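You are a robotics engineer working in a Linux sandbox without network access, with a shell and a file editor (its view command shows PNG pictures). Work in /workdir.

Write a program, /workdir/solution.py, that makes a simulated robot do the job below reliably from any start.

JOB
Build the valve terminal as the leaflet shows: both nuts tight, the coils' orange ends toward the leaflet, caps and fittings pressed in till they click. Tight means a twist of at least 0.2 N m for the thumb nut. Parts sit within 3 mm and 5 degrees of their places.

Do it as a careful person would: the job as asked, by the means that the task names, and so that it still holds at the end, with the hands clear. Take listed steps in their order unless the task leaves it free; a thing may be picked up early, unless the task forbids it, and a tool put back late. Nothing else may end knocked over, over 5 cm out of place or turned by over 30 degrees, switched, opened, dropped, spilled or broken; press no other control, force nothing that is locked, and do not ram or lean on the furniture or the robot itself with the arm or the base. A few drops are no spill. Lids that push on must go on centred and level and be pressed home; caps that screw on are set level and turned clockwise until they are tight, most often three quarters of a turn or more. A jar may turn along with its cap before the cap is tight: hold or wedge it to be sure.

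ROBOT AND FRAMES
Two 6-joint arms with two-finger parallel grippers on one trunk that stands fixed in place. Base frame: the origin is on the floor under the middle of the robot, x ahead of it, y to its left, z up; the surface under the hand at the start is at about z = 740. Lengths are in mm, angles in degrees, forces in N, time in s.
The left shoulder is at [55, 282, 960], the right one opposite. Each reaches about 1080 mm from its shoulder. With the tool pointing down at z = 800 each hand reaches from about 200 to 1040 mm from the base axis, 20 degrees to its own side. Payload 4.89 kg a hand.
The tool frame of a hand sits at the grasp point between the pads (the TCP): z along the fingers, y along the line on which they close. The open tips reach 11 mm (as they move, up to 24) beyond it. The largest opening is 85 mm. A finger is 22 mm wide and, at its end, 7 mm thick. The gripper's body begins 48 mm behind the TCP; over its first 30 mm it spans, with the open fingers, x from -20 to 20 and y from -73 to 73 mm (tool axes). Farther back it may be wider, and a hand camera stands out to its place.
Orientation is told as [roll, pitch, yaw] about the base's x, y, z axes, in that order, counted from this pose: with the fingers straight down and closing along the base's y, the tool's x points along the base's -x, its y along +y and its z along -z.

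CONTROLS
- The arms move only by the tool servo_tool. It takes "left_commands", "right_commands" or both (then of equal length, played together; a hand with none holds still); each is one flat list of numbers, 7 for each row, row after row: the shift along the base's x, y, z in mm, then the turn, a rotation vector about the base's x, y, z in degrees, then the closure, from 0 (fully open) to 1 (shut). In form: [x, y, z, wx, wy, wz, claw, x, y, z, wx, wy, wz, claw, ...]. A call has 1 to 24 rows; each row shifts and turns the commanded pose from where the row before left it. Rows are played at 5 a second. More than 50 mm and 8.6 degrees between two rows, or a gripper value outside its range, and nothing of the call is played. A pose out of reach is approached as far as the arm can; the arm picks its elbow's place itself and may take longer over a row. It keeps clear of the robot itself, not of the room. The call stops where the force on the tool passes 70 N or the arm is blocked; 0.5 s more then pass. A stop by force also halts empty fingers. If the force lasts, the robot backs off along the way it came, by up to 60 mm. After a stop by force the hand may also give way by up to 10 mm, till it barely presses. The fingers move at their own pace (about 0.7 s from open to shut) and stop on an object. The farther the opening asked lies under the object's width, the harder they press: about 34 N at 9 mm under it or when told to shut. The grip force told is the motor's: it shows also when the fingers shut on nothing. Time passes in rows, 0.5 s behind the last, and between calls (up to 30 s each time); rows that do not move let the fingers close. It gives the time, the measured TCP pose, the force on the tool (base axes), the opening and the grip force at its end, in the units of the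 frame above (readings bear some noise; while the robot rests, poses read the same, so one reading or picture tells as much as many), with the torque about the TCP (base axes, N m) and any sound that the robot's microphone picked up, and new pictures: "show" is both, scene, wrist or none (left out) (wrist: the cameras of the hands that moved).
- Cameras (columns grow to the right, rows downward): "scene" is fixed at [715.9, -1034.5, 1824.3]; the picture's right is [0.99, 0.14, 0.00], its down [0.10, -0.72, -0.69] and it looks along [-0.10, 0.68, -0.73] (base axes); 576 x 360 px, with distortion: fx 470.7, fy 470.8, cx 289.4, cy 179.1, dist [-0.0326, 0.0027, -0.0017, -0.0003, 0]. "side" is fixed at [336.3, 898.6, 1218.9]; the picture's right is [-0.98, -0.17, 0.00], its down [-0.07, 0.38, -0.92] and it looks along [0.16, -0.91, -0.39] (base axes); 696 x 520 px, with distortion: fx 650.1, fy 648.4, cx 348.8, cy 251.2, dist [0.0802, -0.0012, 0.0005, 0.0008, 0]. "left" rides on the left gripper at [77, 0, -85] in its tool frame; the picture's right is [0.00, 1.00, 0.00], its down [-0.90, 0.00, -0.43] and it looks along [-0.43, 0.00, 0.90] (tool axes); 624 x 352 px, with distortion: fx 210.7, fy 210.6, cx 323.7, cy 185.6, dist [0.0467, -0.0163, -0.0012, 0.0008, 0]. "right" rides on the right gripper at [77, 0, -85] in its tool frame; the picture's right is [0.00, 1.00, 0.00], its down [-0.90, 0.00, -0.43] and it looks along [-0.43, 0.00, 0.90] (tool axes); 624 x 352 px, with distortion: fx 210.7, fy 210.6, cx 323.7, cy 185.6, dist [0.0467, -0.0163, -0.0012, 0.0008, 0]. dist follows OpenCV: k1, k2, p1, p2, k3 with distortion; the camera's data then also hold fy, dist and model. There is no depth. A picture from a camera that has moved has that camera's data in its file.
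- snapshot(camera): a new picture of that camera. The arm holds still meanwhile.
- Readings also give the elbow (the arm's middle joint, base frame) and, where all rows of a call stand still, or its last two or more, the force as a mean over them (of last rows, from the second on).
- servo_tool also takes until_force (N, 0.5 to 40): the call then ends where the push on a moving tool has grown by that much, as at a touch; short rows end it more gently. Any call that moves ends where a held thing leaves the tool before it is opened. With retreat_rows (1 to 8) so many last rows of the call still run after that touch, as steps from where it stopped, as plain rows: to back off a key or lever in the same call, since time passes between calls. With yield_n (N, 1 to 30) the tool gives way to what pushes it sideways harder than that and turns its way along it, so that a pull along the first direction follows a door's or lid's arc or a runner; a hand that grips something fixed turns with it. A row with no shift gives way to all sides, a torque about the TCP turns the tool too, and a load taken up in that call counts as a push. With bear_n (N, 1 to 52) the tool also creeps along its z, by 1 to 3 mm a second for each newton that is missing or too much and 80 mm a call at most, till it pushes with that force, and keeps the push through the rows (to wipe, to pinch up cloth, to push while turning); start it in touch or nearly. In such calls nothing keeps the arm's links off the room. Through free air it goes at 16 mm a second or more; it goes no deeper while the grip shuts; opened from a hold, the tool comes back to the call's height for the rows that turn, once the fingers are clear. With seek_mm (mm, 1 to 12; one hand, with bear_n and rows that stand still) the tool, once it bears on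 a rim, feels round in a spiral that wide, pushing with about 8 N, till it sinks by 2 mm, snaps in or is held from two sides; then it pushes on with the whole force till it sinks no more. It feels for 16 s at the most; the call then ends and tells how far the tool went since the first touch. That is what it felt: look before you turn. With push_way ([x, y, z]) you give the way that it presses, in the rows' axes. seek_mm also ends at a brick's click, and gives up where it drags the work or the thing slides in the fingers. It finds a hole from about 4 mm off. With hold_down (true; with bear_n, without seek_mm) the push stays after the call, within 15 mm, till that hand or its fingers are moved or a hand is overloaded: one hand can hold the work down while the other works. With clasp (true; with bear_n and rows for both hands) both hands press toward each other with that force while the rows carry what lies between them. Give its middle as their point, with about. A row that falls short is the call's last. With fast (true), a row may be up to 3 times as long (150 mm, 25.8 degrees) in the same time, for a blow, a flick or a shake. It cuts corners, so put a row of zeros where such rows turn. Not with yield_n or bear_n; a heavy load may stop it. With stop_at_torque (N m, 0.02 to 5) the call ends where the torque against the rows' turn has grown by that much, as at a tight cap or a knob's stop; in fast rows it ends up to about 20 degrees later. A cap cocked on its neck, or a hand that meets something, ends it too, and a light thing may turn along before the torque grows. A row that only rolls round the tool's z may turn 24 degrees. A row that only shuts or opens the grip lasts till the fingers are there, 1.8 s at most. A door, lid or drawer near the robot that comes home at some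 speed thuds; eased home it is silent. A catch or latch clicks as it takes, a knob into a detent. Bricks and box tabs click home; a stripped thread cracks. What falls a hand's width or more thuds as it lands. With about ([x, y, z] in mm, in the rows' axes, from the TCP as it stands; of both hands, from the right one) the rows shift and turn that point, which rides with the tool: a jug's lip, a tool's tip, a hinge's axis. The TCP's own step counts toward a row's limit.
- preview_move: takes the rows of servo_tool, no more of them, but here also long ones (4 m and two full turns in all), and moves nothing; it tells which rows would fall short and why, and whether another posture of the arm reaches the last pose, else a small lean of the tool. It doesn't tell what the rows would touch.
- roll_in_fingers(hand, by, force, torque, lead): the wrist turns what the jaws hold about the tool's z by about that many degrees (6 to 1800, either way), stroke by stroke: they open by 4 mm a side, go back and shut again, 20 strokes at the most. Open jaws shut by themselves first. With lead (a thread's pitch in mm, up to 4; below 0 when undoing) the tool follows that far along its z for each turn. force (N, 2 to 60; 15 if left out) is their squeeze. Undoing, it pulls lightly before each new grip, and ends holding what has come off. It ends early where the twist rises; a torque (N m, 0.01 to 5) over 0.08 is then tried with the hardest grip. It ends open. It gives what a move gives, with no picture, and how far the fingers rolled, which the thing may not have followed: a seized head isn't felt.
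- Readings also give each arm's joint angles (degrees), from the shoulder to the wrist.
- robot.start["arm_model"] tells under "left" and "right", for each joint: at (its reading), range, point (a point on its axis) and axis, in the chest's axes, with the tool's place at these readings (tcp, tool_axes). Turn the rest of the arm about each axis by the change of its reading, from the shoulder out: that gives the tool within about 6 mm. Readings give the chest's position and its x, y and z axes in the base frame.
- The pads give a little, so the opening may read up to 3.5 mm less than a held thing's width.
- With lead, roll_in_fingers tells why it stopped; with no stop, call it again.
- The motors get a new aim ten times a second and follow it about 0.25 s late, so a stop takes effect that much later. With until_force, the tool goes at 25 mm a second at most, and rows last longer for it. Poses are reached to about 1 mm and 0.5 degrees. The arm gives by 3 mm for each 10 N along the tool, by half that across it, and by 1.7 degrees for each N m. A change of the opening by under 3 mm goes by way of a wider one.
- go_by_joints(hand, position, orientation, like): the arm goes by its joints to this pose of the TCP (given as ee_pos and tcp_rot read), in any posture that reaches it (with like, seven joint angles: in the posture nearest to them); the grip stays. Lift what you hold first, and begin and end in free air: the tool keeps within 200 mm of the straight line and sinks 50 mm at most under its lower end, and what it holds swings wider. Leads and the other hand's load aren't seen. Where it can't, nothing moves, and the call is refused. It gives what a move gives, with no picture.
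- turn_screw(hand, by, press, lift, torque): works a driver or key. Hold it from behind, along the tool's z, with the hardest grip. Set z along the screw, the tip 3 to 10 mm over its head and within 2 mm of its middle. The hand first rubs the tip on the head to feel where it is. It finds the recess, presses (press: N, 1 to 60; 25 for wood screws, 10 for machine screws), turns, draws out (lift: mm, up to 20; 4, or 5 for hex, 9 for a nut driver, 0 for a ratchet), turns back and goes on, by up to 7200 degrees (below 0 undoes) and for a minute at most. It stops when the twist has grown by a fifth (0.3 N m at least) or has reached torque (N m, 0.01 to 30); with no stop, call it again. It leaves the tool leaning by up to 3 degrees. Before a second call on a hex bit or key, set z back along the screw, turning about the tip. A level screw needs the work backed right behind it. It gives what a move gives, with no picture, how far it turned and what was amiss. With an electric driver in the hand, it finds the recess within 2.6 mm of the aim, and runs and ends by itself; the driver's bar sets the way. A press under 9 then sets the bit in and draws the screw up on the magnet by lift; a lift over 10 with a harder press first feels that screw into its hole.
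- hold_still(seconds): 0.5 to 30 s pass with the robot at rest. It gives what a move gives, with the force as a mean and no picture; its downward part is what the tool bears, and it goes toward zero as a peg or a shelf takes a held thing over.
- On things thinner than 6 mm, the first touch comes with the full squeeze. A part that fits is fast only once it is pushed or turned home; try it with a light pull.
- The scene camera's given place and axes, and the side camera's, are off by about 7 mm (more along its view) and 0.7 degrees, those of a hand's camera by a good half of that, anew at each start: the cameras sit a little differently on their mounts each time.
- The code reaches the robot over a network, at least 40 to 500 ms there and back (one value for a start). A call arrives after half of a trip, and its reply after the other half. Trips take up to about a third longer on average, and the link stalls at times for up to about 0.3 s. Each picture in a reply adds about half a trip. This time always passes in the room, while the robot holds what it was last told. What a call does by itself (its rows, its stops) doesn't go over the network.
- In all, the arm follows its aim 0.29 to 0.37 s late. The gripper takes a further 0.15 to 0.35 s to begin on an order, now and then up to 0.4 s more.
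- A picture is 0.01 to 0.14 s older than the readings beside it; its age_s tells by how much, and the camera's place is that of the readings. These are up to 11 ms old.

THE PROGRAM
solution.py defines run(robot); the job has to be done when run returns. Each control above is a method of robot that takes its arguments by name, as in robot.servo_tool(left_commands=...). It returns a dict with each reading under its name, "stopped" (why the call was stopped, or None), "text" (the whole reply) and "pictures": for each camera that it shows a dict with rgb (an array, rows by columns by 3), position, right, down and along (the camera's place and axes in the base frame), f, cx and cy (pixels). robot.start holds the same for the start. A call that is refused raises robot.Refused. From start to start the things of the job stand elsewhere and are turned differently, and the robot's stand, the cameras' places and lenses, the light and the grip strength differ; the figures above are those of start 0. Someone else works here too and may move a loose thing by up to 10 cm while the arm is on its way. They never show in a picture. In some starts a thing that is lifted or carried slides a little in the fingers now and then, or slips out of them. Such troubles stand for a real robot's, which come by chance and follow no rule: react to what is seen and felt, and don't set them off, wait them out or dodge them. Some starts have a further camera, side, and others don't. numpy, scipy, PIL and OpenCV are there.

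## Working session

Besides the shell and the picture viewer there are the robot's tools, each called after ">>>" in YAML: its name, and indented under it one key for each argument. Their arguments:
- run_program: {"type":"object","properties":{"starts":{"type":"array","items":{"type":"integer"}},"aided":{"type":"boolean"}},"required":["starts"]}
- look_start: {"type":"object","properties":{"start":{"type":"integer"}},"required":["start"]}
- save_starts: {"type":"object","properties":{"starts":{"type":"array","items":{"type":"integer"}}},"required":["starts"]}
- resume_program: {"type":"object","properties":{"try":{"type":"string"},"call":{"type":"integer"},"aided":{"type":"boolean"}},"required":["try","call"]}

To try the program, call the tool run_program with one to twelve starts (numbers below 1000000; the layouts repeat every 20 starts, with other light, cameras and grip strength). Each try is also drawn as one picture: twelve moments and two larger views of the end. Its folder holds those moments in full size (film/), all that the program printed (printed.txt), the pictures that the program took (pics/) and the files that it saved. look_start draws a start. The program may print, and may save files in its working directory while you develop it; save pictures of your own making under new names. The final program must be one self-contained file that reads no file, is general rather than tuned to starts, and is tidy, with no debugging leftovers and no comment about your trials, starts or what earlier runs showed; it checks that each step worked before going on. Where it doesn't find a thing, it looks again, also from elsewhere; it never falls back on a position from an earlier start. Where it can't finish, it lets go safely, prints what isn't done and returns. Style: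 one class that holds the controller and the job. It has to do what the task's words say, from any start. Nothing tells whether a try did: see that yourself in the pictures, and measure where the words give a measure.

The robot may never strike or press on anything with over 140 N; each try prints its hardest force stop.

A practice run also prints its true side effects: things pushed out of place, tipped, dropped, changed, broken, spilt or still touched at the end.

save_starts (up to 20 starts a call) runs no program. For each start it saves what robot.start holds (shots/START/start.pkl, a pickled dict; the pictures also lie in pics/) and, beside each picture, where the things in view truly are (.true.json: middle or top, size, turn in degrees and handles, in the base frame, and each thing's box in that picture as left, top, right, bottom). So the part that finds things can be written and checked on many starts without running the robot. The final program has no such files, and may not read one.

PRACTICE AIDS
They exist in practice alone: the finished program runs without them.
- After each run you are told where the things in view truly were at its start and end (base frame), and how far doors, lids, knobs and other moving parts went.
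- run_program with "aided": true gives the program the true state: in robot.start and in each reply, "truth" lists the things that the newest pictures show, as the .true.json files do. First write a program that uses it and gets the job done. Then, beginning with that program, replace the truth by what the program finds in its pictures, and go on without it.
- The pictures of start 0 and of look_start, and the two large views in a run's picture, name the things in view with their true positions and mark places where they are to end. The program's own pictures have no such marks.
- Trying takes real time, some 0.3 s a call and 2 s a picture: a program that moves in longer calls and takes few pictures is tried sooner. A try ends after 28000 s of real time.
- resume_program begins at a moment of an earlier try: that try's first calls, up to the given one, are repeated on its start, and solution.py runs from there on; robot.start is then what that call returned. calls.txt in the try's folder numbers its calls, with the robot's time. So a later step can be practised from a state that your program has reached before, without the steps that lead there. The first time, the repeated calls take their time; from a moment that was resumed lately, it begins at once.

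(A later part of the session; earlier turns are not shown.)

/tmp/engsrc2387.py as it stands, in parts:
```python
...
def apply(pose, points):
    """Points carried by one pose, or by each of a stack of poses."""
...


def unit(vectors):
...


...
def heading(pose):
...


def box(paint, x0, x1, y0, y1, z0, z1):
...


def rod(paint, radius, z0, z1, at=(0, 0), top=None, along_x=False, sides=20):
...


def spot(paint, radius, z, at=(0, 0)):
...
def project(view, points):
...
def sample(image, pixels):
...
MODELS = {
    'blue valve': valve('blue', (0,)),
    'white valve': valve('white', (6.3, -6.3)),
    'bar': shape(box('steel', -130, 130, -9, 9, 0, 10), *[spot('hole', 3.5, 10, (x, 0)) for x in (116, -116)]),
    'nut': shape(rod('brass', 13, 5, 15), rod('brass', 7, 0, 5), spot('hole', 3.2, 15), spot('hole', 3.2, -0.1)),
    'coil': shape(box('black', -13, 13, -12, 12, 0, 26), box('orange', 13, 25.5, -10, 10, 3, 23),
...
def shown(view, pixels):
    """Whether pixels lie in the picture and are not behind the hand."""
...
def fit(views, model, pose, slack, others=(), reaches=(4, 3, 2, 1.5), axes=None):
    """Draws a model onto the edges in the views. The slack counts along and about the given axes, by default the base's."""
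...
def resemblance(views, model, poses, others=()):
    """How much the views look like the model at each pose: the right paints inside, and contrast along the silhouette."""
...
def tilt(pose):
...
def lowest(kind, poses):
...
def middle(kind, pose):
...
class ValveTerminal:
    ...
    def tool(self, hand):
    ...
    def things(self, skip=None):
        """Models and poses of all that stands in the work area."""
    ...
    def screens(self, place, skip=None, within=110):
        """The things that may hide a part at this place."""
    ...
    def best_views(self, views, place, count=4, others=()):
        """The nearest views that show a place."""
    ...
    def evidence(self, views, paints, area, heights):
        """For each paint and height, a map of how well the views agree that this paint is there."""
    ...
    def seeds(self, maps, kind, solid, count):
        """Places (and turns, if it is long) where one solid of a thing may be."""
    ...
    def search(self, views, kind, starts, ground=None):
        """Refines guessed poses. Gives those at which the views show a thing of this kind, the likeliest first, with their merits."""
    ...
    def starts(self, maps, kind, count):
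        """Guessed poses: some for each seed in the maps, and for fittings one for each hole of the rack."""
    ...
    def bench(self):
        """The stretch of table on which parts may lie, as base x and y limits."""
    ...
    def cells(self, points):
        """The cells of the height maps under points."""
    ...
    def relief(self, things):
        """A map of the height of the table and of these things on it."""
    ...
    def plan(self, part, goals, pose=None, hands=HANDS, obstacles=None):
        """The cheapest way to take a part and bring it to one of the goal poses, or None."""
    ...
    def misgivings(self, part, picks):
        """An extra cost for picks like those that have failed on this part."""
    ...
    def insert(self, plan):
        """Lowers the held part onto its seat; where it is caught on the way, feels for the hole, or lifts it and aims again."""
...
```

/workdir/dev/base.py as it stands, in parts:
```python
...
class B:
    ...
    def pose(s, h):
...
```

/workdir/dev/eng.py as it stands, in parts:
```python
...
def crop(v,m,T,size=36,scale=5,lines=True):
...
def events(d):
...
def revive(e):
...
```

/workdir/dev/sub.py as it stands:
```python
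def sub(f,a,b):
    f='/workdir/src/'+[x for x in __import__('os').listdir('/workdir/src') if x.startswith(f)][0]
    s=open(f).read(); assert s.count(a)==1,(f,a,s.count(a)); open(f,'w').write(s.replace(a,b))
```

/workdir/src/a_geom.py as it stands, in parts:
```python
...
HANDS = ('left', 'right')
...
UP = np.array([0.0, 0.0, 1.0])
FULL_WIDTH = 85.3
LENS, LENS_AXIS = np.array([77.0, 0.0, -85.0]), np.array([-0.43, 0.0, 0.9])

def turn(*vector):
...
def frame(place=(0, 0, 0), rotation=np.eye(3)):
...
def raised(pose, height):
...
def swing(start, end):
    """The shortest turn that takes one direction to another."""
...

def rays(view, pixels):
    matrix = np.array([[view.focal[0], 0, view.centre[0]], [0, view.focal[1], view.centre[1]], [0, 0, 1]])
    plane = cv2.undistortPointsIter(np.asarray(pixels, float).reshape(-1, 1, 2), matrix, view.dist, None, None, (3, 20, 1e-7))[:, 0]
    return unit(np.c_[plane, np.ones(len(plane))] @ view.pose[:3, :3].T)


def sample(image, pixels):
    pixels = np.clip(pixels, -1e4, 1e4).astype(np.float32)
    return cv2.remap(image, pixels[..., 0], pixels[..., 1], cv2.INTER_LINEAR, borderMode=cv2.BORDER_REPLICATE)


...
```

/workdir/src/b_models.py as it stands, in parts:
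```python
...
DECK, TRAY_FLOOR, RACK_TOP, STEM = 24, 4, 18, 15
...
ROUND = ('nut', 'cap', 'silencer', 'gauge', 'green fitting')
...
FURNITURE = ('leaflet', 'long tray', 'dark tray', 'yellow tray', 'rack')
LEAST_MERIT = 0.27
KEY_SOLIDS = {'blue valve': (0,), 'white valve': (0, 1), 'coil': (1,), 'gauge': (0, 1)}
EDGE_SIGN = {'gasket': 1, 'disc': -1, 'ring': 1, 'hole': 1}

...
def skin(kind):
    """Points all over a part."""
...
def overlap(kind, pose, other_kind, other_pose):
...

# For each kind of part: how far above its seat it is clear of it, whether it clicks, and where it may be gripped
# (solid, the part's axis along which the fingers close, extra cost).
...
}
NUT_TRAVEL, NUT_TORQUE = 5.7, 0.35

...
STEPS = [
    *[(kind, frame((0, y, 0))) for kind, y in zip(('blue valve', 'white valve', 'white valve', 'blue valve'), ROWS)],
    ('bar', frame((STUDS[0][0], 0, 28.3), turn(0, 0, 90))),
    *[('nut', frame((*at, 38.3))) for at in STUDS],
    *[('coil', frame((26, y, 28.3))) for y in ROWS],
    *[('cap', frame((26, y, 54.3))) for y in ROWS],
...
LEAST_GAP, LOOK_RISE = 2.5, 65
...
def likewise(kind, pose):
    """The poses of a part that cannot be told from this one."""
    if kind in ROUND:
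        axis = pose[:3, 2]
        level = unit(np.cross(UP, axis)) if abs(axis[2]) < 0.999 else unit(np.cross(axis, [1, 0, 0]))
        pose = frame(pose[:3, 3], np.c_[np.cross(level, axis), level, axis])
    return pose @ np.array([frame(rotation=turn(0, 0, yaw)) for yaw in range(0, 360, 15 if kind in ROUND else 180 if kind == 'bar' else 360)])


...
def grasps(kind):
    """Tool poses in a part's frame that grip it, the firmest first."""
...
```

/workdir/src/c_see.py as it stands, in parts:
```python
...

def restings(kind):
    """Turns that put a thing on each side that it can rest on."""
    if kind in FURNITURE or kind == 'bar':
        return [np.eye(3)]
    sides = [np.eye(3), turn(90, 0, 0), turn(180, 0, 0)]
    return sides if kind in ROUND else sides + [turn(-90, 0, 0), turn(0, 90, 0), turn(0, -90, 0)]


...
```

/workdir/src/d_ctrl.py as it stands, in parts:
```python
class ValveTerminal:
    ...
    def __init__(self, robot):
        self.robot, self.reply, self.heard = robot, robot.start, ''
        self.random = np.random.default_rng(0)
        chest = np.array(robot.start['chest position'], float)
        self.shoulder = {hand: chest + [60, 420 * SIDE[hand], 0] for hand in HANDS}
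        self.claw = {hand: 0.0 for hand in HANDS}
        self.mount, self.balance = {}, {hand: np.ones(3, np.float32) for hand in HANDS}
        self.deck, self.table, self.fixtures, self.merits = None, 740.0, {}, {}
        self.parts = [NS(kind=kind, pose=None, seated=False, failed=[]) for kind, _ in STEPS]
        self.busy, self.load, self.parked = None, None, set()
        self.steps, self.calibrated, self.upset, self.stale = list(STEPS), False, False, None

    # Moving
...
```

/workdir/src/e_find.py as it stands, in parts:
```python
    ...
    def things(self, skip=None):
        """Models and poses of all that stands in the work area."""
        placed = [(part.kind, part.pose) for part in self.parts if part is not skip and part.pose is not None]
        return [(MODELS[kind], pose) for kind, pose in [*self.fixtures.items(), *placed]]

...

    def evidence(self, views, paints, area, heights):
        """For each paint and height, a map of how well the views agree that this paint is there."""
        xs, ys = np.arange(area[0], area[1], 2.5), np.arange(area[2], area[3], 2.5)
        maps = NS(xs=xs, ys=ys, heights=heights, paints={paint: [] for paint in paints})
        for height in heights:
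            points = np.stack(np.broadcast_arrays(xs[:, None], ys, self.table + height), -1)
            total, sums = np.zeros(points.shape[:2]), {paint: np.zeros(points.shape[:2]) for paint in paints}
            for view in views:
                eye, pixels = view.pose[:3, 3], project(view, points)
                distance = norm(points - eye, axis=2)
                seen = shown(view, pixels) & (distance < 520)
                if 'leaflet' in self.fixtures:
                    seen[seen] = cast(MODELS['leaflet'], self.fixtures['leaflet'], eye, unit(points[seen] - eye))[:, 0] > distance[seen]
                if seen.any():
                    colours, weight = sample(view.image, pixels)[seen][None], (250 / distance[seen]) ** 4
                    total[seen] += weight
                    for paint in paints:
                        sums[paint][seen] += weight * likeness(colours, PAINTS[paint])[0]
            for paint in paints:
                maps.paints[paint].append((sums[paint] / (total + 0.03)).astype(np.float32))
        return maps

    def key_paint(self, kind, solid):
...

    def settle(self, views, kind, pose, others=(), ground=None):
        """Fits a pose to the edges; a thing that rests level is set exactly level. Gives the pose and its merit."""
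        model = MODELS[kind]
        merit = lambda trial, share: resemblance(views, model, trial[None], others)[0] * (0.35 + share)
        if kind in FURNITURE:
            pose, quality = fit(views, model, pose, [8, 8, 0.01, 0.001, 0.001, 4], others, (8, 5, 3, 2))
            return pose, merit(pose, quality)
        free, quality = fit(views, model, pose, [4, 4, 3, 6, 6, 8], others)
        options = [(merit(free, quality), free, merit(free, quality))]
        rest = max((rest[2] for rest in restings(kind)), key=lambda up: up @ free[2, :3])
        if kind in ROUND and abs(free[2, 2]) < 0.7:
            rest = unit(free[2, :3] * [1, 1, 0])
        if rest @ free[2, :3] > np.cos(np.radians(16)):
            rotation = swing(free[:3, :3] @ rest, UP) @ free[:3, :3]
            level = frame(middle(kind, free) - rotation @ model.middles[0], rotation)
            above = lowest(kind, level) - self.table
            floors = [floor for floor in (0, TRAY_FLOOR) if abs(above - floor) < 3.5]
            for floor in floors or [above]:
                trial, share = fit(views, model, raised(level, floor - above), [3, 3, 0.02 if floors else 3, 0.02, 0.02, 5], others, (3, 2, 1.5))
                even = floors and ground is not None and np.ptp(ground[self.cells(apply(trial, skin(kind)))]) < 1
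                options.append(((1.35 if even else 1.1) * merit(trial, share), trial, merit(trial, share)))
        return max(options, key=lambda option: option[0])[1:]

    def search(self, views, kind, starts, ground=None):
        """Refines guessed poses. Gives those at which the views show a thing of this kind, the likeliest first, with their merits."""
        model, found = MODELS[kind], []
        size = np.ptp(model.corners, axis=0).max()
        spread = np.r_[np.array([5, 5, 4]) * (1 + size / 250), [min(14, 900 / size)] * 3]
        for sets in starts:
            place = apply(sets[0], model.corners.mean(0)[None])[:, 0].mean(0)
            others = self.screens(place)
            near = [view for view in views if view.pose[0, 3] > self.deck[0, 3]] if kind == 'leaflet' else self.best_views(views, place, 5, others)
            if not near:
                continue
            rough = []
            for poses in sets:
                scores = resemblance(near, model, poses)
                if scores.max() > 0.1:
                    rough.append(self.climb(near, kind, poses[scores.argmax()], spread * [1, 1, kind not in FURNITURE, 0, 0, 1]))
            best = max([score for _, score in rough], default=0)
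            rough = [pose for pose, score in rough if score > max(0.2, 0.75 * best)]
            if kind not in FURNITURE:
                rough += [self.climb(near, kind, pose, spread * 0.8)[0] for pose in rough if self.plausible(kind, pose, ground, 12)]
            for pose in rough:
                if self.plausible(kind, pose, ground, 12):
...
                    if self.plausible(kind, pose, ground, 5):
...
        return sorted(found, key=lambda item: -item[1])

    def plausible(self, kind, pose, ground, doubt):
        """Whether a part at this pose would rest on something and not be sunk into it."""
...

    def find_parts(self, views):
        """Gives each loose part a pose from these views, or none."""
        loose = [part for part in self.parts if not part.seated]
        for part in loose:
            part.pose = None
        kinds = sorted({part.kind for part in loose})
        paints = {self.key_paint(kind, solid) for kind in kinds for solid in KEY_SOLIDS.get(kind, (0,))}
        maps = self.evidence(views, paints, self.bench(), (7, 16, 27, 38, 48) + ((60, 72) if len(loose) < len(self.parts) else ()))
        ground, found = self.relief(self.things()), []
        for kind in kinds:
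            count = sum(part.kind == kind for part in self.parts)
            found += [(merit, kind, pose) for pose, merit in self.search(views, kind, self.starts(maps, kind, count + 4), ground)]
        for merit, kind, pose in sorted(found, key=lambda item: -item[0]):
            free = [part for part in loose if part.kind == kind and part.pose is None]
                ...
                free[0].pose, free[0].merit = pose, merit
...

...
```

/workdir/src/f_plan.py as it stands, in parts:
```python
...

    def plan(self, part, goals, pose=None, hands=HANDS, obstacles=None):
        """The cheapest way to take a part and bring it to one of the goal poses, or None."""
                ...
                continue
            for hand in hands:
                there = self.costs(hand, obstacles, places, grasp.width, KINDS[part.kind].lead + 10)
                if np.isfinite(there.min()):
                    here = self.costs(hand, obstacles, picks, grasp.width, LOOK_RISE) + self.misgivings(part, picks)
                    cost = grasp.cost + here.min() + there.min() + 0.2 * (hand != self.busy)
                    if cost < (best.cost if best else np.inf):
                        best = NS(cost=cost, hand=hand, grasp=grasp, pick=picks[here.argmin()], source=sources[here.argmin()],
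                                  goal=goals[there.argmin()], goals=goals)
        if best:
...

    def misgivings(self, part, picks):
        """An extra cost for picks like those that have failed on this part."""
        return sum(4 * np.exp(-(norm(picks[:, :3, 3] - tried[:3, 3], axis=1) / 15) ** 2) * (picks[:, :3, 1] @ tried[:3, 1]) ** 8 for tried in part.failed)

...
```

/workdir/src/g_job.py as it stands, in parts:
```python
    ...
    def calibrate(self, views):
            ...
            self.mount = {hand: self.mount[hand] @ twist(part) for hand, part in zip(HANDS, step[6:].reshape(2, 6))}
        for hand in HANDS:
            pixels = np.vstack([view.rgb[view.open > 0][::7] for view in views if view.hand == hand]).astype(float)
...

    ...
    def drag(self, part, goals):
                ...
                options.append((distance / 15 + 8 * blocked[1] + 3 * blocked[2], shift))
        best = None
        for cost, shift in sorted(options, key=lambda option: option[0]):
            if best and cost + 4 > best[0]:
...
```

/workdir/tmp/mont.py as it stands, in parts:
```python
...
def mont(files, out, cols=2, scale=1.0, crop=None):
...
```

View /workdir/tmp/a.png

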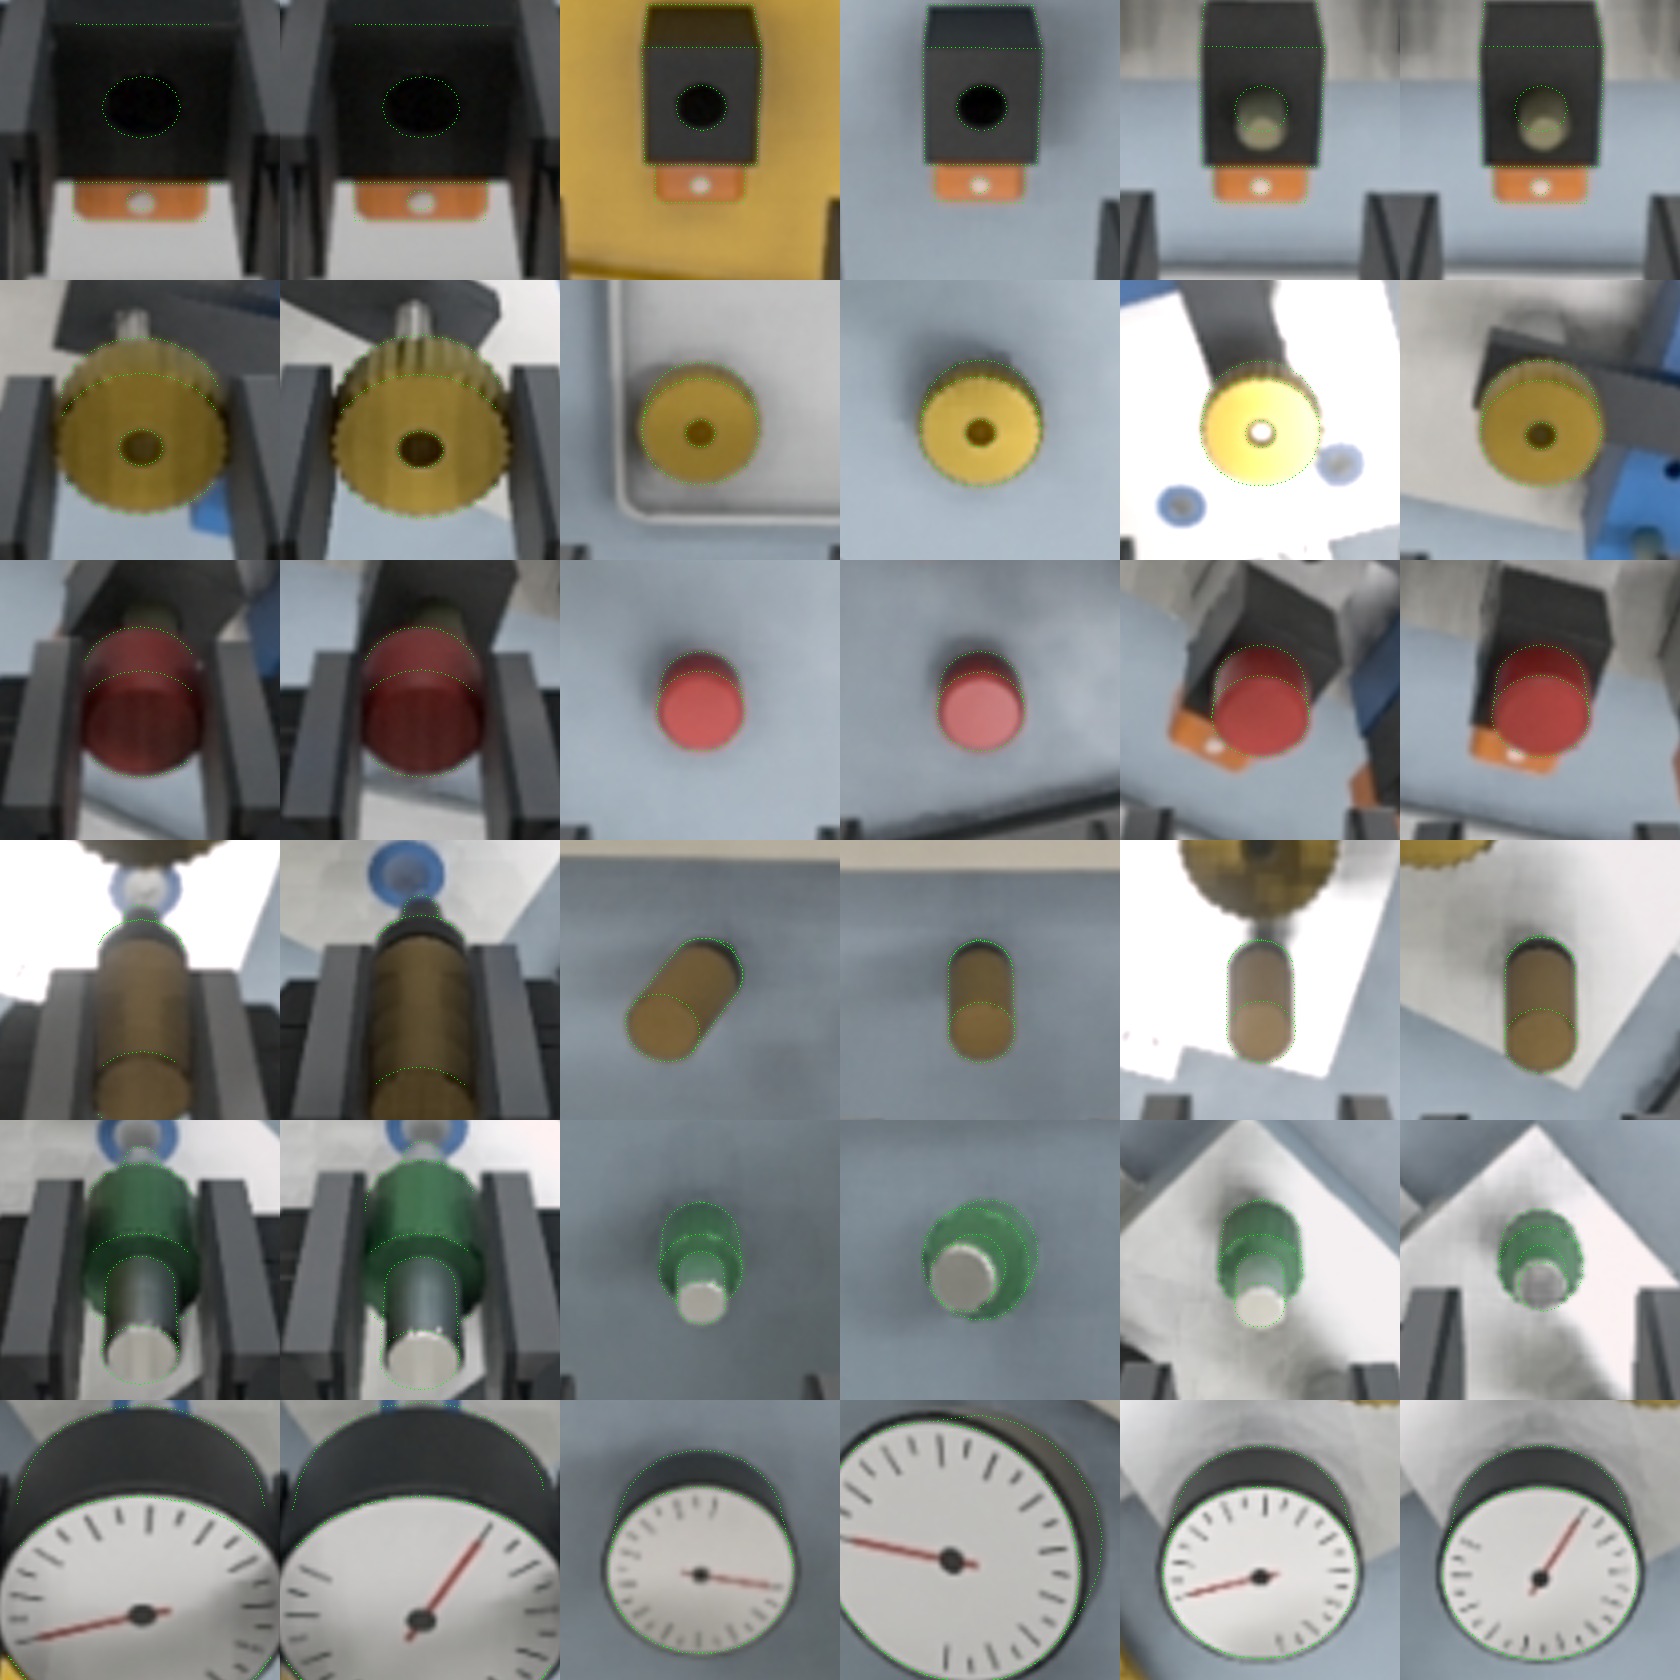

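```bash
cd /workdir; python3 - <<'EOF'
import sys; sys.path.insert(0,'dev')
from sub import sub
sub('b_','''box(paint, -40, 40, -13, 13, 0, 28.3), rod('olive', 4.5, 28.3, 64, (26, 0), sides=12),
                 *[spot('hole', 2.9, 28.3, (x, 0))''','''box(paint, -40, 40, -13, 13, 0, 28.1), rod('olive', 4.4, 28.1, 63, (26, 0), sides=12),
                 *[spot('hole', 2.9, 28.1, (x, 0))''')
sub('b_',"rod('brass', 13, 5, 15), rod('brass', 7, 0, 5), spot('hole', 3.2, 15)","rod('brass', 12.6, 5, 15.1), rod('brass', 7, 0, 5), spot('hole', 3.2, 15.1)")
sub('b_',"box('black', -13, 13, -12, 12, 0, 26), box('orange', 13, 25.5, -10, 10, 3, 23)","box('black', -13.2, 13.2, -11.9, 11.9, 0, 26), box('orange', 13.2, 25.4, -9.8, 9.8, 5, 21.2)")
sub('b_',"spot('dial', 2.3, 23, (19.5, 0))","spot('dial', 1.9, 21.2, (21.2, 0))")
sub('b_',"rod('red', 9, 0, 13.4)","rod('red', 9.25, 0, 12.7)")
sub('b_',"rod('brown', 7.5, 21, 50, top=6.5), rod('black', 7.8, 15, 21), rod('black', 3.7, 0, 15, sides=12)","rod('brown', 7.7, 20.5, 49.8, top=6.9), rod('black', 7.8, 15, 20.5), rod('black', 3, 0, 15, sides=12)")
sub('b_',"rod('black', 20, 27, 46), rod('dial', 18.6, 46, 46.1), rod('brass', 6.5, 15, 27), rod('metal', 3.7, 0, 15, sides=12)","rod('black', 19.6, 26, 46), rod('dial', 18.6, 46, 46.2), rod('brass', 6.5, 15, 26), rod('metal', 3, 0, 15, sides=12)")
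sub('b_',"rod('green', 9, 15, 32), rod('metal', 5, 32, 46), rod('metal', 3.7, 0, 15, sides=12)","rod('green', 8.6, 15, 32.5), rod('metal', 4.75, 32.5, 46), rod('metal', 3, 0, 15, sides=12)")
EOF
cat > dev/t12.py <<'EOF'
exec(open('dev/eng.py').read())
for e in events('012_start4'):
    if e.tag=='find_parts':
        j,V=revive(e); k='gauge'
        maps=j.evidence(V,['black','dial'],j.bench(),(7,16,27,38,48,60,72)); g=j.relief(j.things())
        st=j.starts(maps,k,5); f=j.search(V,k,st,g)
        print(e.n,len(V),'rack',j.fixtures['rack'][:3,3],heading(j.fixtures['rack']),[(round(m,2),T[:3,3].round(),round(tilt(T))) for T,m in f[:3]])
        print('   ',[[p.round() for p,_ in j.seeds(maps,k,s,5)] for s in (0,1)])
        if e.n==24: T0=f[0][0]; ims=[]
        ims+=[crop(v,MODELS[k],T0,60,3) for v in j.best_views(V,T0[:3,3]+[0,0,36],5,j.screens(T0[:3,3]))]
mont(ims,'tmp/a.png',10)
EOF
OMP_NUM_THREADS=2 python3 dev/t12.py | sed 's/array//g'
```

```text
24 20 rack [ 713.48 -453.55  739.54] 88.50043363177205 [(0.56, ([ 730., -543.,  740.]), 0), (0.54, ([ 730., -543.,  740.]), 0), (0.23, ([ 413., -284.,  752.]), 90)]
    [[([ 633., -645.,  778.]), ([ 846., -472.,  756.]), ([ 623., -630.,  812.]), ([ 398., -252.,  747.]), ([ 416., -350.,  756.])], [([431., 420., 812.]), ([356., 420., 812.]), ([ 731., -542.,  788.]), ([ 576., -267.,  767.]), ([803.,  13., 788.])]]
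134 23 rack [ 713.6  -454.1   739.54] -91.44114223362386 [(0.51, ([ 730., -543.,  740.]), 0), (0.5, ([ 730., -543.,  740.]), 0), (0.19, ([ 420., -281.,  754.]), 90)]
    [[([ 633., -645.,  778.]), ([ 643., -660.,  747.]), ([ 846., -472.,  756.]), ([ 621., -630.,  812.]), ([ 398., -250.,  747.])], [([428., 418., 812.]), ([353., 418., 812.]), ([568., 420., 812.]), ([613., 420., 812.]), ([ 731., -542.,  788.])]]
185 23 rack [ 713.54 -454.25  739.54] -91.4373313038797 [(0.54, ([ 729., -541.,  742.]), 1), (0.53, ([ 730., -543.,  740.]), 0), (0.2, ([ 850., -434.,  753.]), 90)]
    [[([ 633., -645.,  778.]), ([ 848., -470.,  747.]), ([ 621., -630.,  812.]), ([ 643., -660.,  747.]), ([ 401., -250.,  747.])], [([431., 418., 812.]), ([356., 418., 812.]), ([566., 420., 812.]), ([613., 420., 812.]), ([ 796., -167.,  767.])]]
208 43 rack [ 713.38 -454.01  739.54] 88.53671587931005 [(0.22, ([ 850., -434.,  751.]), 90), (0.21, ([ 850., -435.,  753.]), 90), (0.2, ([ 614., -616.,  825.]), 145)]
    [[([ 631., -645.,  778.]), ([ 848., -470.,  747.]), ([ 401., -252.,  747.]), ([ 618., -625.,  812.]), ([ 416., -350.,  756.])], [([438., 418., 812.]), ([356., 418., 812.]), ([578., 420., 812.]), ([618., 420., 812.]), ([706., 420., 812.])]]
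231 63 rack [ 713.39 -454.08  739.54] 88.5010678957768 [(0.2, ([ 849., -435.,  752.]), 90), (0.19, ([ 412., -285.,  759.]), 90), (0.19, ([ 412., -285.,  759.]), 90)]
    [[([ 636., -652.,  767.]), ([ 851., -470.,  747.]), ([266., -32., 812.]), ([266.,  25., 812.]), ([ 401., -250.,  747.])], [([328., 420., 812.]), ([438., 418., 812.]), ([578., 420., 812.]), ([671., 420., 812.]), ([618., 420., 812.])]]
260 23 rack [ 713.32 -453.78  739.54] -91.46668846796533 [(0.52, ([ 730., -543.,  740.]), 0), (0.51, ([ 730., -543.,  740.]), 0), (0.34, ([ 716., -542.,  744.]), 20)]
    [[([ 633., -645.,  778.]), ([ 846., -472.,  756.]), ([ 643., -660.,  747.]), ([ 621., -630.,  812.]), ([ 266., -185.,  800.])], [([431., 418., 812.]), ([351., 418., 812.]), ([566., 420., 812.]), ([616., 420., 812.]), ([ 731., -542.,  788.])]]
```

View /workdir/tmp/a.png

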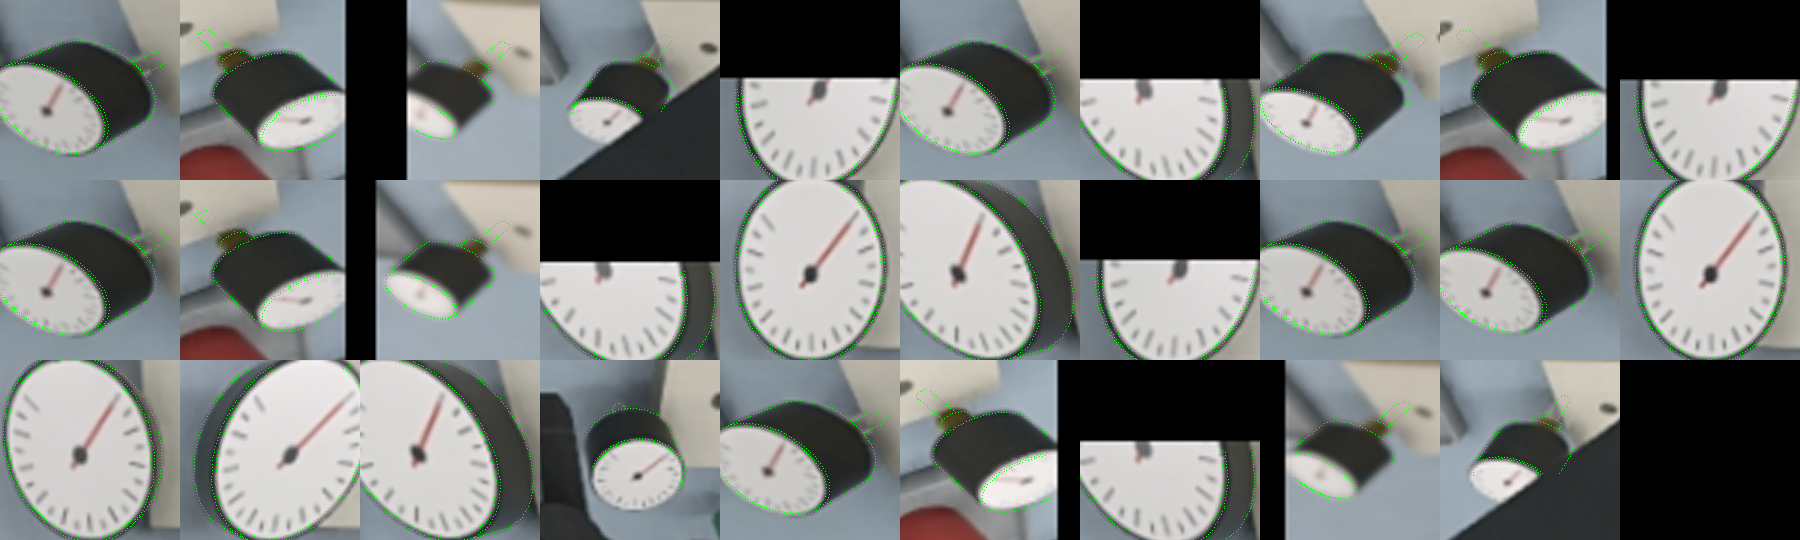

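```bash
cd /workdir; cat > dev/t13.py <<'EOF'
exec(open('dev/eng.py').read())
acc=0;wt=0
for d in sys.argv[1:]:
  for e in events(d):
    j,V=revive(e); L=j.fixtures['leaflet']
    u=unit(np.array([142,0,257.])); g=np.mgrid[294:0:-.25,210:-210:-.25]; P=apply(L,g[0][...,None]*u+g[1][...,None]*[0,1,0])
    for v in V:
        dist=norm(P-v.pose[:3,3],axis=2)
        if dist.min()>260: continue
        px=project(v,P); w=shown(v,px)*(200/dist)**12*(((P-v.pose[:3,3])@v.pose[:3,2])>20)
        if np.isscalar(acc): acc=np.zeros((*w.shape,3),'f4'); wt=np.zeros(w.shape)
        m=w>wt; acc[m]=sample(v.image,px)[m]; wt[m]=w[m]
    if e.tag=='find_parts': break
cv2.imwrite('tmp/a.png',np.clip(acc[:,:,::-1]*1.2,0,255).astype('u1'))
EOF
python3 dev/t13.py 012_start0; ls runs/00[3-5]_start0/*.png runs/00[3-5]_start0/pics | head -40
```

```text
runs/003_start0/film.png
runs/004_start0/film.png
runs/005_start0/film.pngls: cannot access 'runs/00[3-5]_start0/pics': No such file or directory
```

View /workdir/tmp/a.png

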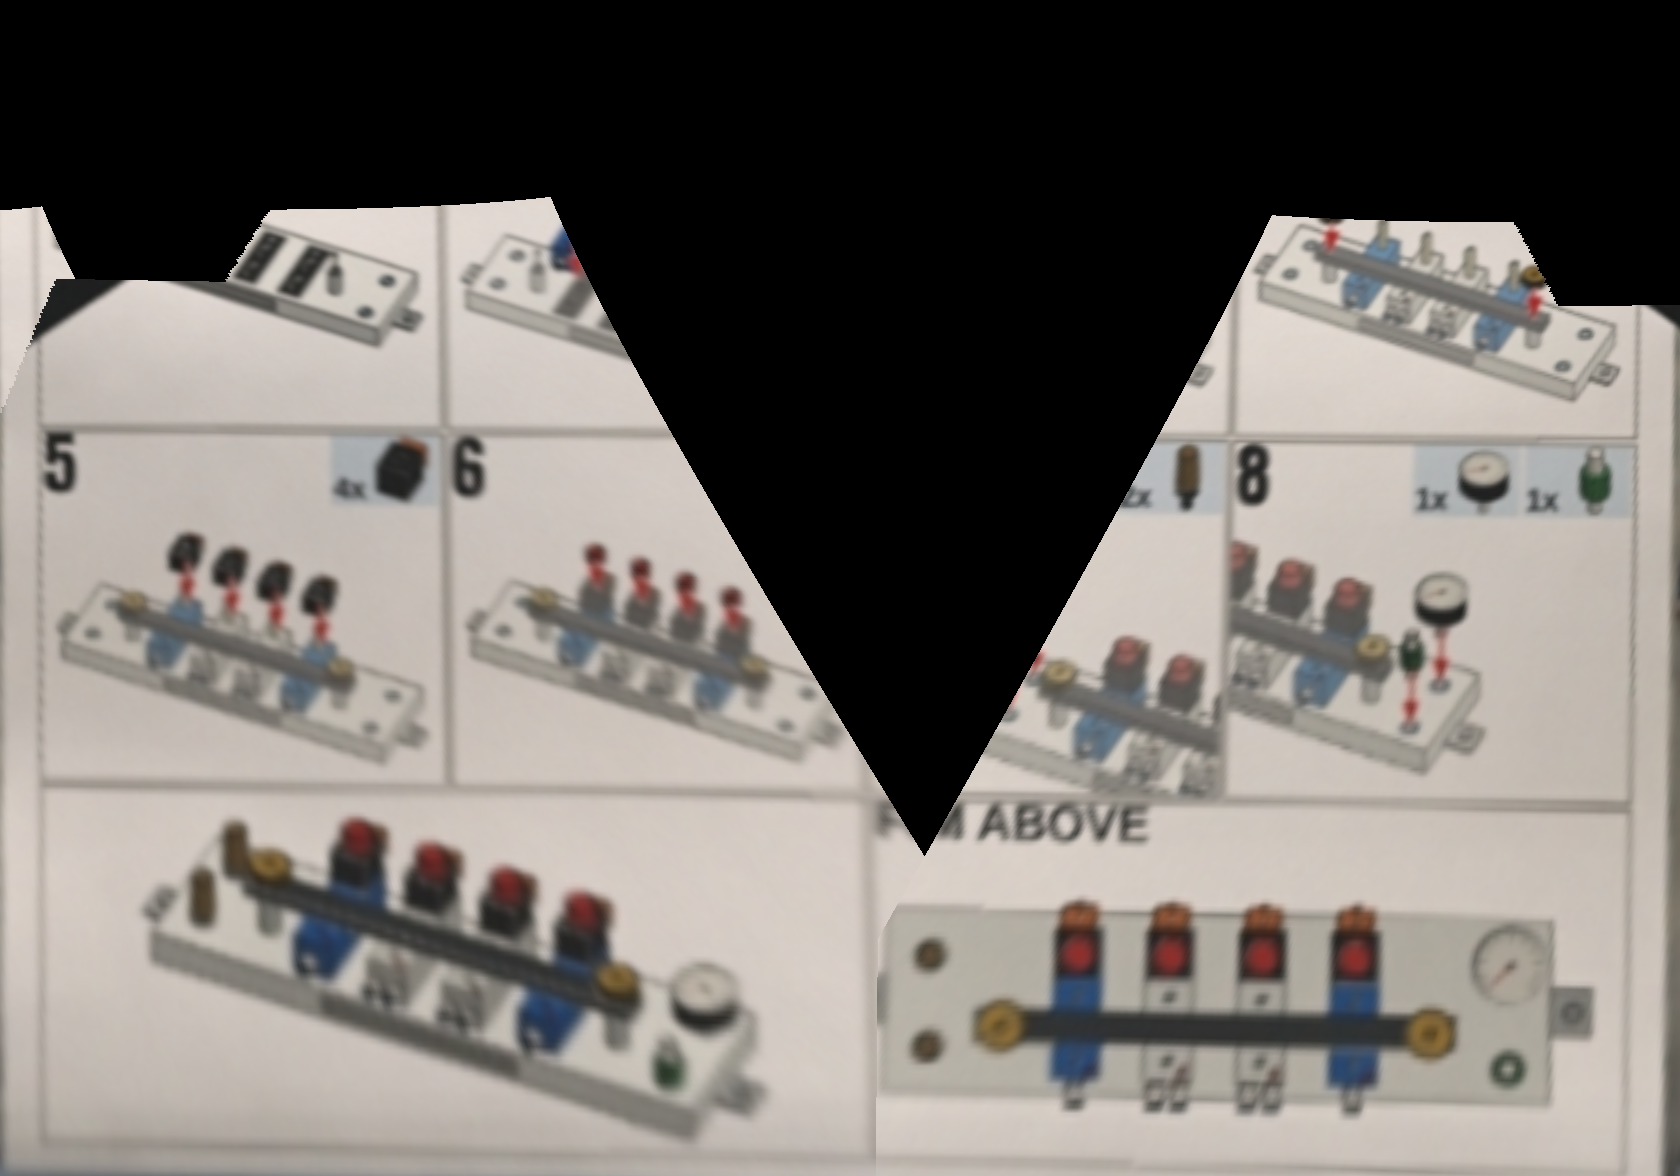

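```bash
cd /workdir; cp -r src src_v1; python3 - <<'EOF'
import sys; sys.path.insert(0,'dev')
from sub import sub
import re
# geometry
s=open('src/a_geom.py').read(); a=s.index('def rays('); b=s.index('def sample('); open('src/a_geom.py','w').write(s[:a]+s[b:])
# models
sub('b_','LEAST_MERIT = 0.27\n','''SURE_MERIT, FAIR_MERIT, LEAST_MERIT = 0.52, 0.4, 0.27
''')
sub('b_',"EDGE_SIGN = {","""# The mark that tells top from underside: its place, the same place on the other face, and how far beside it the face is plain.
MARKS = {'coil': ((21.2, 0, 21.2), (21.2, 0, 5), 5.5), 'cap': ((0, 0, 0), (0, 0, 12.7), 6.8)}
NEEDLE = 135
EDGE_SIGN = {""")
s=open('src/b_models.py').read(); a=s.index('# For each kind of part: how far'); b=s.index('NUT_TRAVEL, NUT_TORQUE')
s=s[:a]+'''# For each kind of part: how far above its seat it is clear of it, the height of its top, the opening at which the finger tips
# can touch that top, whether it clicks, and where it may be gripped (solid, axis along which the fingers close, extra cost).
KINDS = {
    'blue valve': NS(lead=13, top=28.1, straddle=0, clicks=False, zones=((0, 1, 0), (1, 0, 7))),
    'white valve': NS(lead=13, top=28.1, straddle=0, clicks=False, zones=((0, 1, 0), (1, 0, 7))),
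    'bar': NS(lead=30, top=10, straddle=0, clicks=False, zones=((0, 1, 0), (0, 2, 3))),
    'nut': NS(lead=20, top=15, straddle=10, clicks=False, zones=((0, 1, 0),)),
    'coil': NS(lead=39, top=26, straddle=14, clicks=False, zones=((0, 1, 0), (0, 0, 1.5), (0, 2, 3))),
    'cap': NS(lead=13, top=13.4, straddle=0, clicks=True, zones=((0, 1, 0),)),
    'silencer': NS(lead=19, top=50, straddle=0, clicks=True, zones=((0, 1, 0),)),
    'gauge': NS(lead=19, top=46, straddle=0, clicks=True, zones=((0, 1, 0),)),
    'green fitting': NS(lead=19, top=46, straddle=0, clicks=True, zones=((0, 1, 0),)),
}
'''+s[b:]
s=s.replace("NUT_TRAVEL, NUT_TORQUE = 5.7, 0.35","NUT_TRAVEL, NUT_TORQUE = 5.3, 0.35")
s=s.replace('''    if kind in ROUND:
        axis = pose[:3, 2]
        level = unit(np.cross(UP, axis)) if abs(axis[2]) < 0.999 else unit(np.cross(axis, [1, 0, 0]))
        pose = frame''','''    if kind in ROUND and abs(pose[2, 2]) < 0.99:
        axis = pose[:3, 2]
        level = unit(np.cross(UP, axis))
        pose = frame''')
open('src/b_models.py','w').write(s)
# seeing
sub('c_','''def restings(kind):''','''def merit(views, kind, pose, share, others=()):
    """How sure it is that a thing is at a pose, given the share of its edges that were met."""
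    value = resemblance(views, MODELS[kind], pose[None], others)[0] * (0.35 + share)
    if kind in MARKS and abs(pose[2, 2]) > 0.8:
        marked, plain, radius = MARKS[kind]
        on_top = apply(pose, marked)[2] > apply(pose, plain)[2]
        points = apply(pose, np.add(marked if on_top else plain, [[0, 0, 0], [0, radius, 0], [0, -radius, 0]]))
        contrasts = []
        for view in views:
            pixels = project(view, points)
            if shown(view, pixels).all() and unit(view.pose[:3, 3] - points[0])[2] > 0.6:
                centre, *beside = sample(view.image, pixels[None])[0]
                contrasts.append(min(norm(centre - colour) / norm(centre + colour + 10) for colour in beside))
        if contrasts:
            there = 1 - np.exp(-(np.median(contrasts) / 0.08) ** 2)
            value *= 0.55 + 0.45 * (there if on_top else 1 - there)
    return value


def read_dial(views, pose):
    """Turns a gauge's pose about its axis so that the needle lies as the leaflet shows it."""
    angles = np.radians(np.arange(360))
    points = apply(pose, np.stack(np.broadcast_arrays(*np.outer([np.cos(angles), np.sin(angles)], np.arange(6, 13)).reshape(2, 360, -1), 46.3), -1))
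    redness = np.zeros(360)
    for view in views:
        pixels = project(view, points)
        if unit(view.pose[:3, 3] - points[0, 0]) @ pose[:3, 2] > 0.5:
            colours = sample(view.image, pixels)
            redness += ((colours[..., 0] - colours[..., 1]) * shown(view, pixels)).mean(1) / norm(view.pose[:3, 3] - points[0, 0])
    redness = sum(np.roll(redness, shift) for shift in range(-4, 5))
    return pose @ frame(rotation=turn(0, 0, redness.argmax() - NEEDLE)) if redness.any() else pose


def restings(kind):''')
sub('c_','''    if kind in FURNITURE or kind == 'bar':
        return [np.eye(3)]
    sides = [np.eye(3), turn(90, 0, 0), turn(180, 0, 0)]
    return sides if kind in ROUND else sides + [turn(-90, 0, 0), turn(0, 90, 0), turn(0, -90, 0)]''','''    sides = [np.eye(3), turn(90, 0, 0), turn(180, 0, 0), turn(-90, 0, 0), turn(0, 90, 0), turn(0, -90, 0)]
    return sides[:1 if kind in FURNITURE else 2 if kind == 'bar' else 3 if kind in ROUND else 6]''')
# controller
sub('d_','''        self.deck, self.table, self.fixtures, self.merits = None, 740.0, {}, {}
        self.parts = [NS(kind=kind, pose=None, seated=False, failed=[]) for kind, _ in STEPS]
        self.busy, self.load, self.parked = None, None, set()
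        self.steps, self.calibrated, self.upset, self.stale = list(STEPS), False, False, None
''','''        self.deck, self.table, self.fixtures, self.calibrated = None, self.tool('left')[2, 3], {}, False
        self.parts = [NS(kind=kind, pose=None, merit=0, seated=False, disputed=None) for kind, _ in STEPS]
        self.busy, self.load, self.parked = None, None, set()
        self.steps, self.failed_picks, self.focus = list(STEPS), [], None
''')
sub('d_',"None, self.tool('left')[2, 3], {}","None, TABLE_HEIGHT, {}")
sub('a_',"FULL_WIDTH = 85.3\n","FULL_WIDTH, TABLE_HEIGHT = 85.3, 740.0\n")
sub('d_',"NS(kind=kind, pose=None, merit=0, seated=False, disputed=None)","NS(kind=kind, pose=None, merit=0, seated=False)")
sub('d_',"self.steps, self.failed_picks, self.focus = list(STEPS), [], None","self.steps, self.failed_picks, self.disputed, self.focus = list(STEPS), [], [], None")
# finding
sub('e_','''    def evidence(self, views, paints, area, heights):''','''    def evidence(self, views, paints, heights, ground):''')
sub('e_','''        xs, ys = np.arange(area[0], area[1], 2.5), np.arange(area[2], area[3], 2.5)
''','''        xs, ys = self.deck[0, 3] + np.arange(-330, 430, 2.5), self.deck[1, 3] + np.arange(-560, 560, 2.5)
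''')
sub('e_','''seen = shown(view, pixels) & (distance < 520)''','''seen = shown(view, pixels) & (distance < 520) & free''')
sub('e_','''            for view in views:
                eye, pixels = view.pose[:3, 3], project(view, points)''','''            free = ground[self.cells(points)] < points[..., 2] + 4
            for view in views:
                eye, pixels = view.pose[:3, 3], project(view, points)''')
s=open('src/e_find.py').read(); a=s.index('    def settle('); b=s.index('    def search(')
s=s[:a]+'''    def settle(self, views, kind, pose, others, ground):
        """Fits a pose to the edges; a thing that rests level is set exactly level. Gives the pose and its merit."""
        model = MODELS[kind]
        if kind in FURNITURE:
            pose, share = fit(views, model, pose, [8, 8, 0.01, 0.001, 0.001, 4], others, (8, 5, 3, 2))
            return pose, merit(views, kind, pose, share, others)
        free, share = fit(views, model, pose, [4, 4, 3, 6, 6, 8], others)
        options = [(free, merit(views, kind, free, share, others), 1)]
        rest = max((rest[2] for rest in restings(kind)), key=lambda up: up @ free[2, :3])
        if kind in ROUND and abs(free[2, 2]) < 0.7:
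            rest = unit(free[2, :3] * [1, 1, 0])
        if rest @ free[2, :3] > np.cos(np.radians(16)):
            rotation = swing(free[:3, :3] @ rest, UP) @ free[:3, :3]
            level = frame(middle(kind, free) - rotation @ model.middles[0], rotation)
            above = lowest(kind, level) - self.table
            floors = [floor for floor in (0, TRAY_FLOOR) if abs(above - floor) < 3.5]
            for floor in floors or [above]:
                trial, share = fit(views, model, raised(level, floor - above), [3, 3, 0.02 if floors else 3, 0.02, 0.02, 5], others, (3, 2, 1.5))
                even = floors and abs(ground[self.cells(apply(trial, skin(kind)))] - self.table - floor).max() < 1
                options.append((trial, merit(views, kind, trial, share, others), 1.3 if even else 1.08))
        return max(options, key=lambda option: option[1] * option[2])[:2]

'''+s[b:]
s=s.replace('''                    pose, merit = self.settle(near, kind, pose, others, ground)
                    if self.plausible(kind, pose, ground, 5):
                        found.append((pose, merit * (1 if tilt(pose) < 30 else 0.9 if tilt(pose) < 150 else 0.75)))''','''                    pose, value = self.settle(near, kind, pose, others, ground)
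                    if self.plausible(kind, pose, ground, 5):
                        found.append((read_dial(near, pose) if kind == 'gauge' else pose, value * (1 if tilt(pose) < 1 else 0.9)))''')
a=s.index('    def find_parts(')
s=s[:a]+'''    def find_parts(self, views, spare):
        """Gives each loose part a pose from these views, or none. So many spare seeds are tried for each kind."""
        loose = [part for part in self.parts if not part.seated]
        last = [(part.kind, part.pose) for part in loose if part.pose is not None]
        for part in loose:
            part.pose, part.merit = None, 0
        kinds, ground, found = sorted({part.kind for part in loose}), self.relief(self.things()), []
        paints = {self.key_paint(kind, solid) for kind in kinds for solid in KEY_SOLIDS.get(kind, (0,))}
        maps = self.evidence(views, paints, (7, 16, 27, 38, 48) + ((60, 72, 84) if len(loose) < len(self.parts) else ()), ground)
        for kind in kinds:
            starts = self.starts(maps, kind, sum(part.kind == kind for part in self.parts) + spare)
            starts += [[pose[None]] for other, pose in last if other == kind]
            found += [(value, kind, pose) for pose, value in self.search(views, kind, starts, ground)]
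        for value, kind, pose in sorted(found, key=lambda item: -item[0] * 0.75 ** self.disputes(*item[1:])):
            free = [part for part in loose if part.kind == kind and part.pose is None]
            if free and value > LEAST_MERIT and not any(overlap(kind, pose, part.kind, part.pose) for part in self.parts if part.pose is not None):
                free[0].pose, free[0].merit = pose, value

    def disputes(self, kind, pose):
        """How often a close look or the fingers have not found a part of this kind at this pose."""
        return sum(other == kind and norm(middle(kind, pose) - middle(kind, where)) < 4 and pose[:3, 2] @ where[:3, 2] > 0.9
                   for other, where in self.disputed)

    def find_furniture(self, views):
        """Finds the leaflet, which stands behind the manifold, then the trays and the rack."""
        behind = [[np.array([self.deck @ frame((x, y + shift, -DECK), turn(0, 0, yaw))
                             for x in range(200, 310, 12) for shift in (-20, 0, 20) for yaw in (-6, 0, 6)])] for y in (-60, 0, 60)]
        last, maps = {kind: self.fixtures.pop(kind) for kind in FURNITURE if kind in self.fixtures}, None
        for kind in FURNITURE:
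            if kind != 'leaflet' and maps is None:
                maps = self.evidence(views, [MODELS[name].paints[0] for name in FURNITURE[1:]], (10,), self.relief(self.things()))
            starts = behind if kind == 'leaflet' else self.starts(maps, kind, 4)
            found = self.search(views, kind, starts + ([[last[kind][None]]] if kind in last else []))
            if found or kind in last:
                self.fixtures[kind] = found[0][0] if found else last[kind]
'''
s=s.replace('''        placed = [(part.kind, part.pose) for part in self.parts if part is not skip and part.pose is not None]
''','''        placed = [(part.kind, part.pose) for part in self.parts if part is not skip and part.pose is not None]
''')
open('src/e_find.py','w').write(s)
# planning
sub('f_','''                    here = self.costs(hand, obstacles, picks, grasp.width, LOOK_RISE) + self.misgivings(part, picks)
                    cost = grasp.cost + here.min() + there.min() + 0.2 * (hand != self.busy)
                    if cost < (best.cost if best else np.inf):
                        best = NS(cost=cost, hand=hand, grasp=grasp, pick=picks[here.argmin()], source=sources[here.argmin()],
                                  goal=goals[there.argmin()], goals=goals)''','''                    here = self.costs(hand, obstacles, picks, grasp.width, LOOK_RISE) + self.misgivings(picks)
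                    costs = grasp.cost + here[:, None] + there + askew + 0.2 * (hand != self.busy)
                    source, goal = np.unravel_index(costs.argmin(), costs.shape)
                    if costs.min() < (best.cost if best else np.inf):
                        best = NS(cost=costs.min(), hand=hand, grasp=grasp, pick=picks[source], source=sources[source], goal=goals[goal], goals=goals)''')
sub('f_','''        best = None
        for grasp in grasps(part.kind):''','''        askew = 5 * (1 - np.eye(len(sources), len(goals))) * (part.kind == 'gauge' and tilt(part.pose) < 5)
        best = None
        for grasp in grasps(part.kind):''')
sub('f_','''    def misgivings(self, part, picks):
        """An extra cost for picks like those that have failed on this part."""''','''    def misgivings(self, picks):
        """An extra cost for picks like those that have failed."""''')
sub('f_','for tried in part.failed)','for tried in self.failed_picks)')
sub('f_','''    def plan(self, part, goals, pose=None, hands=HANDS, obstacles=None):''','''    def plan(self, part, goals, pose=None, obstacles=None):''')
sub('f_','for hand in hands:','for hand in HANDS:')
EOF
grep -n "def confirm" -B3 src/g_job.py | head
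```

```text
92-                return
93-        raise self.Trouble('not found: ' + ', '.join(part.kind for part in self.parts if part.pose is None))
94-
95:    def confirm(self, view, part):
```

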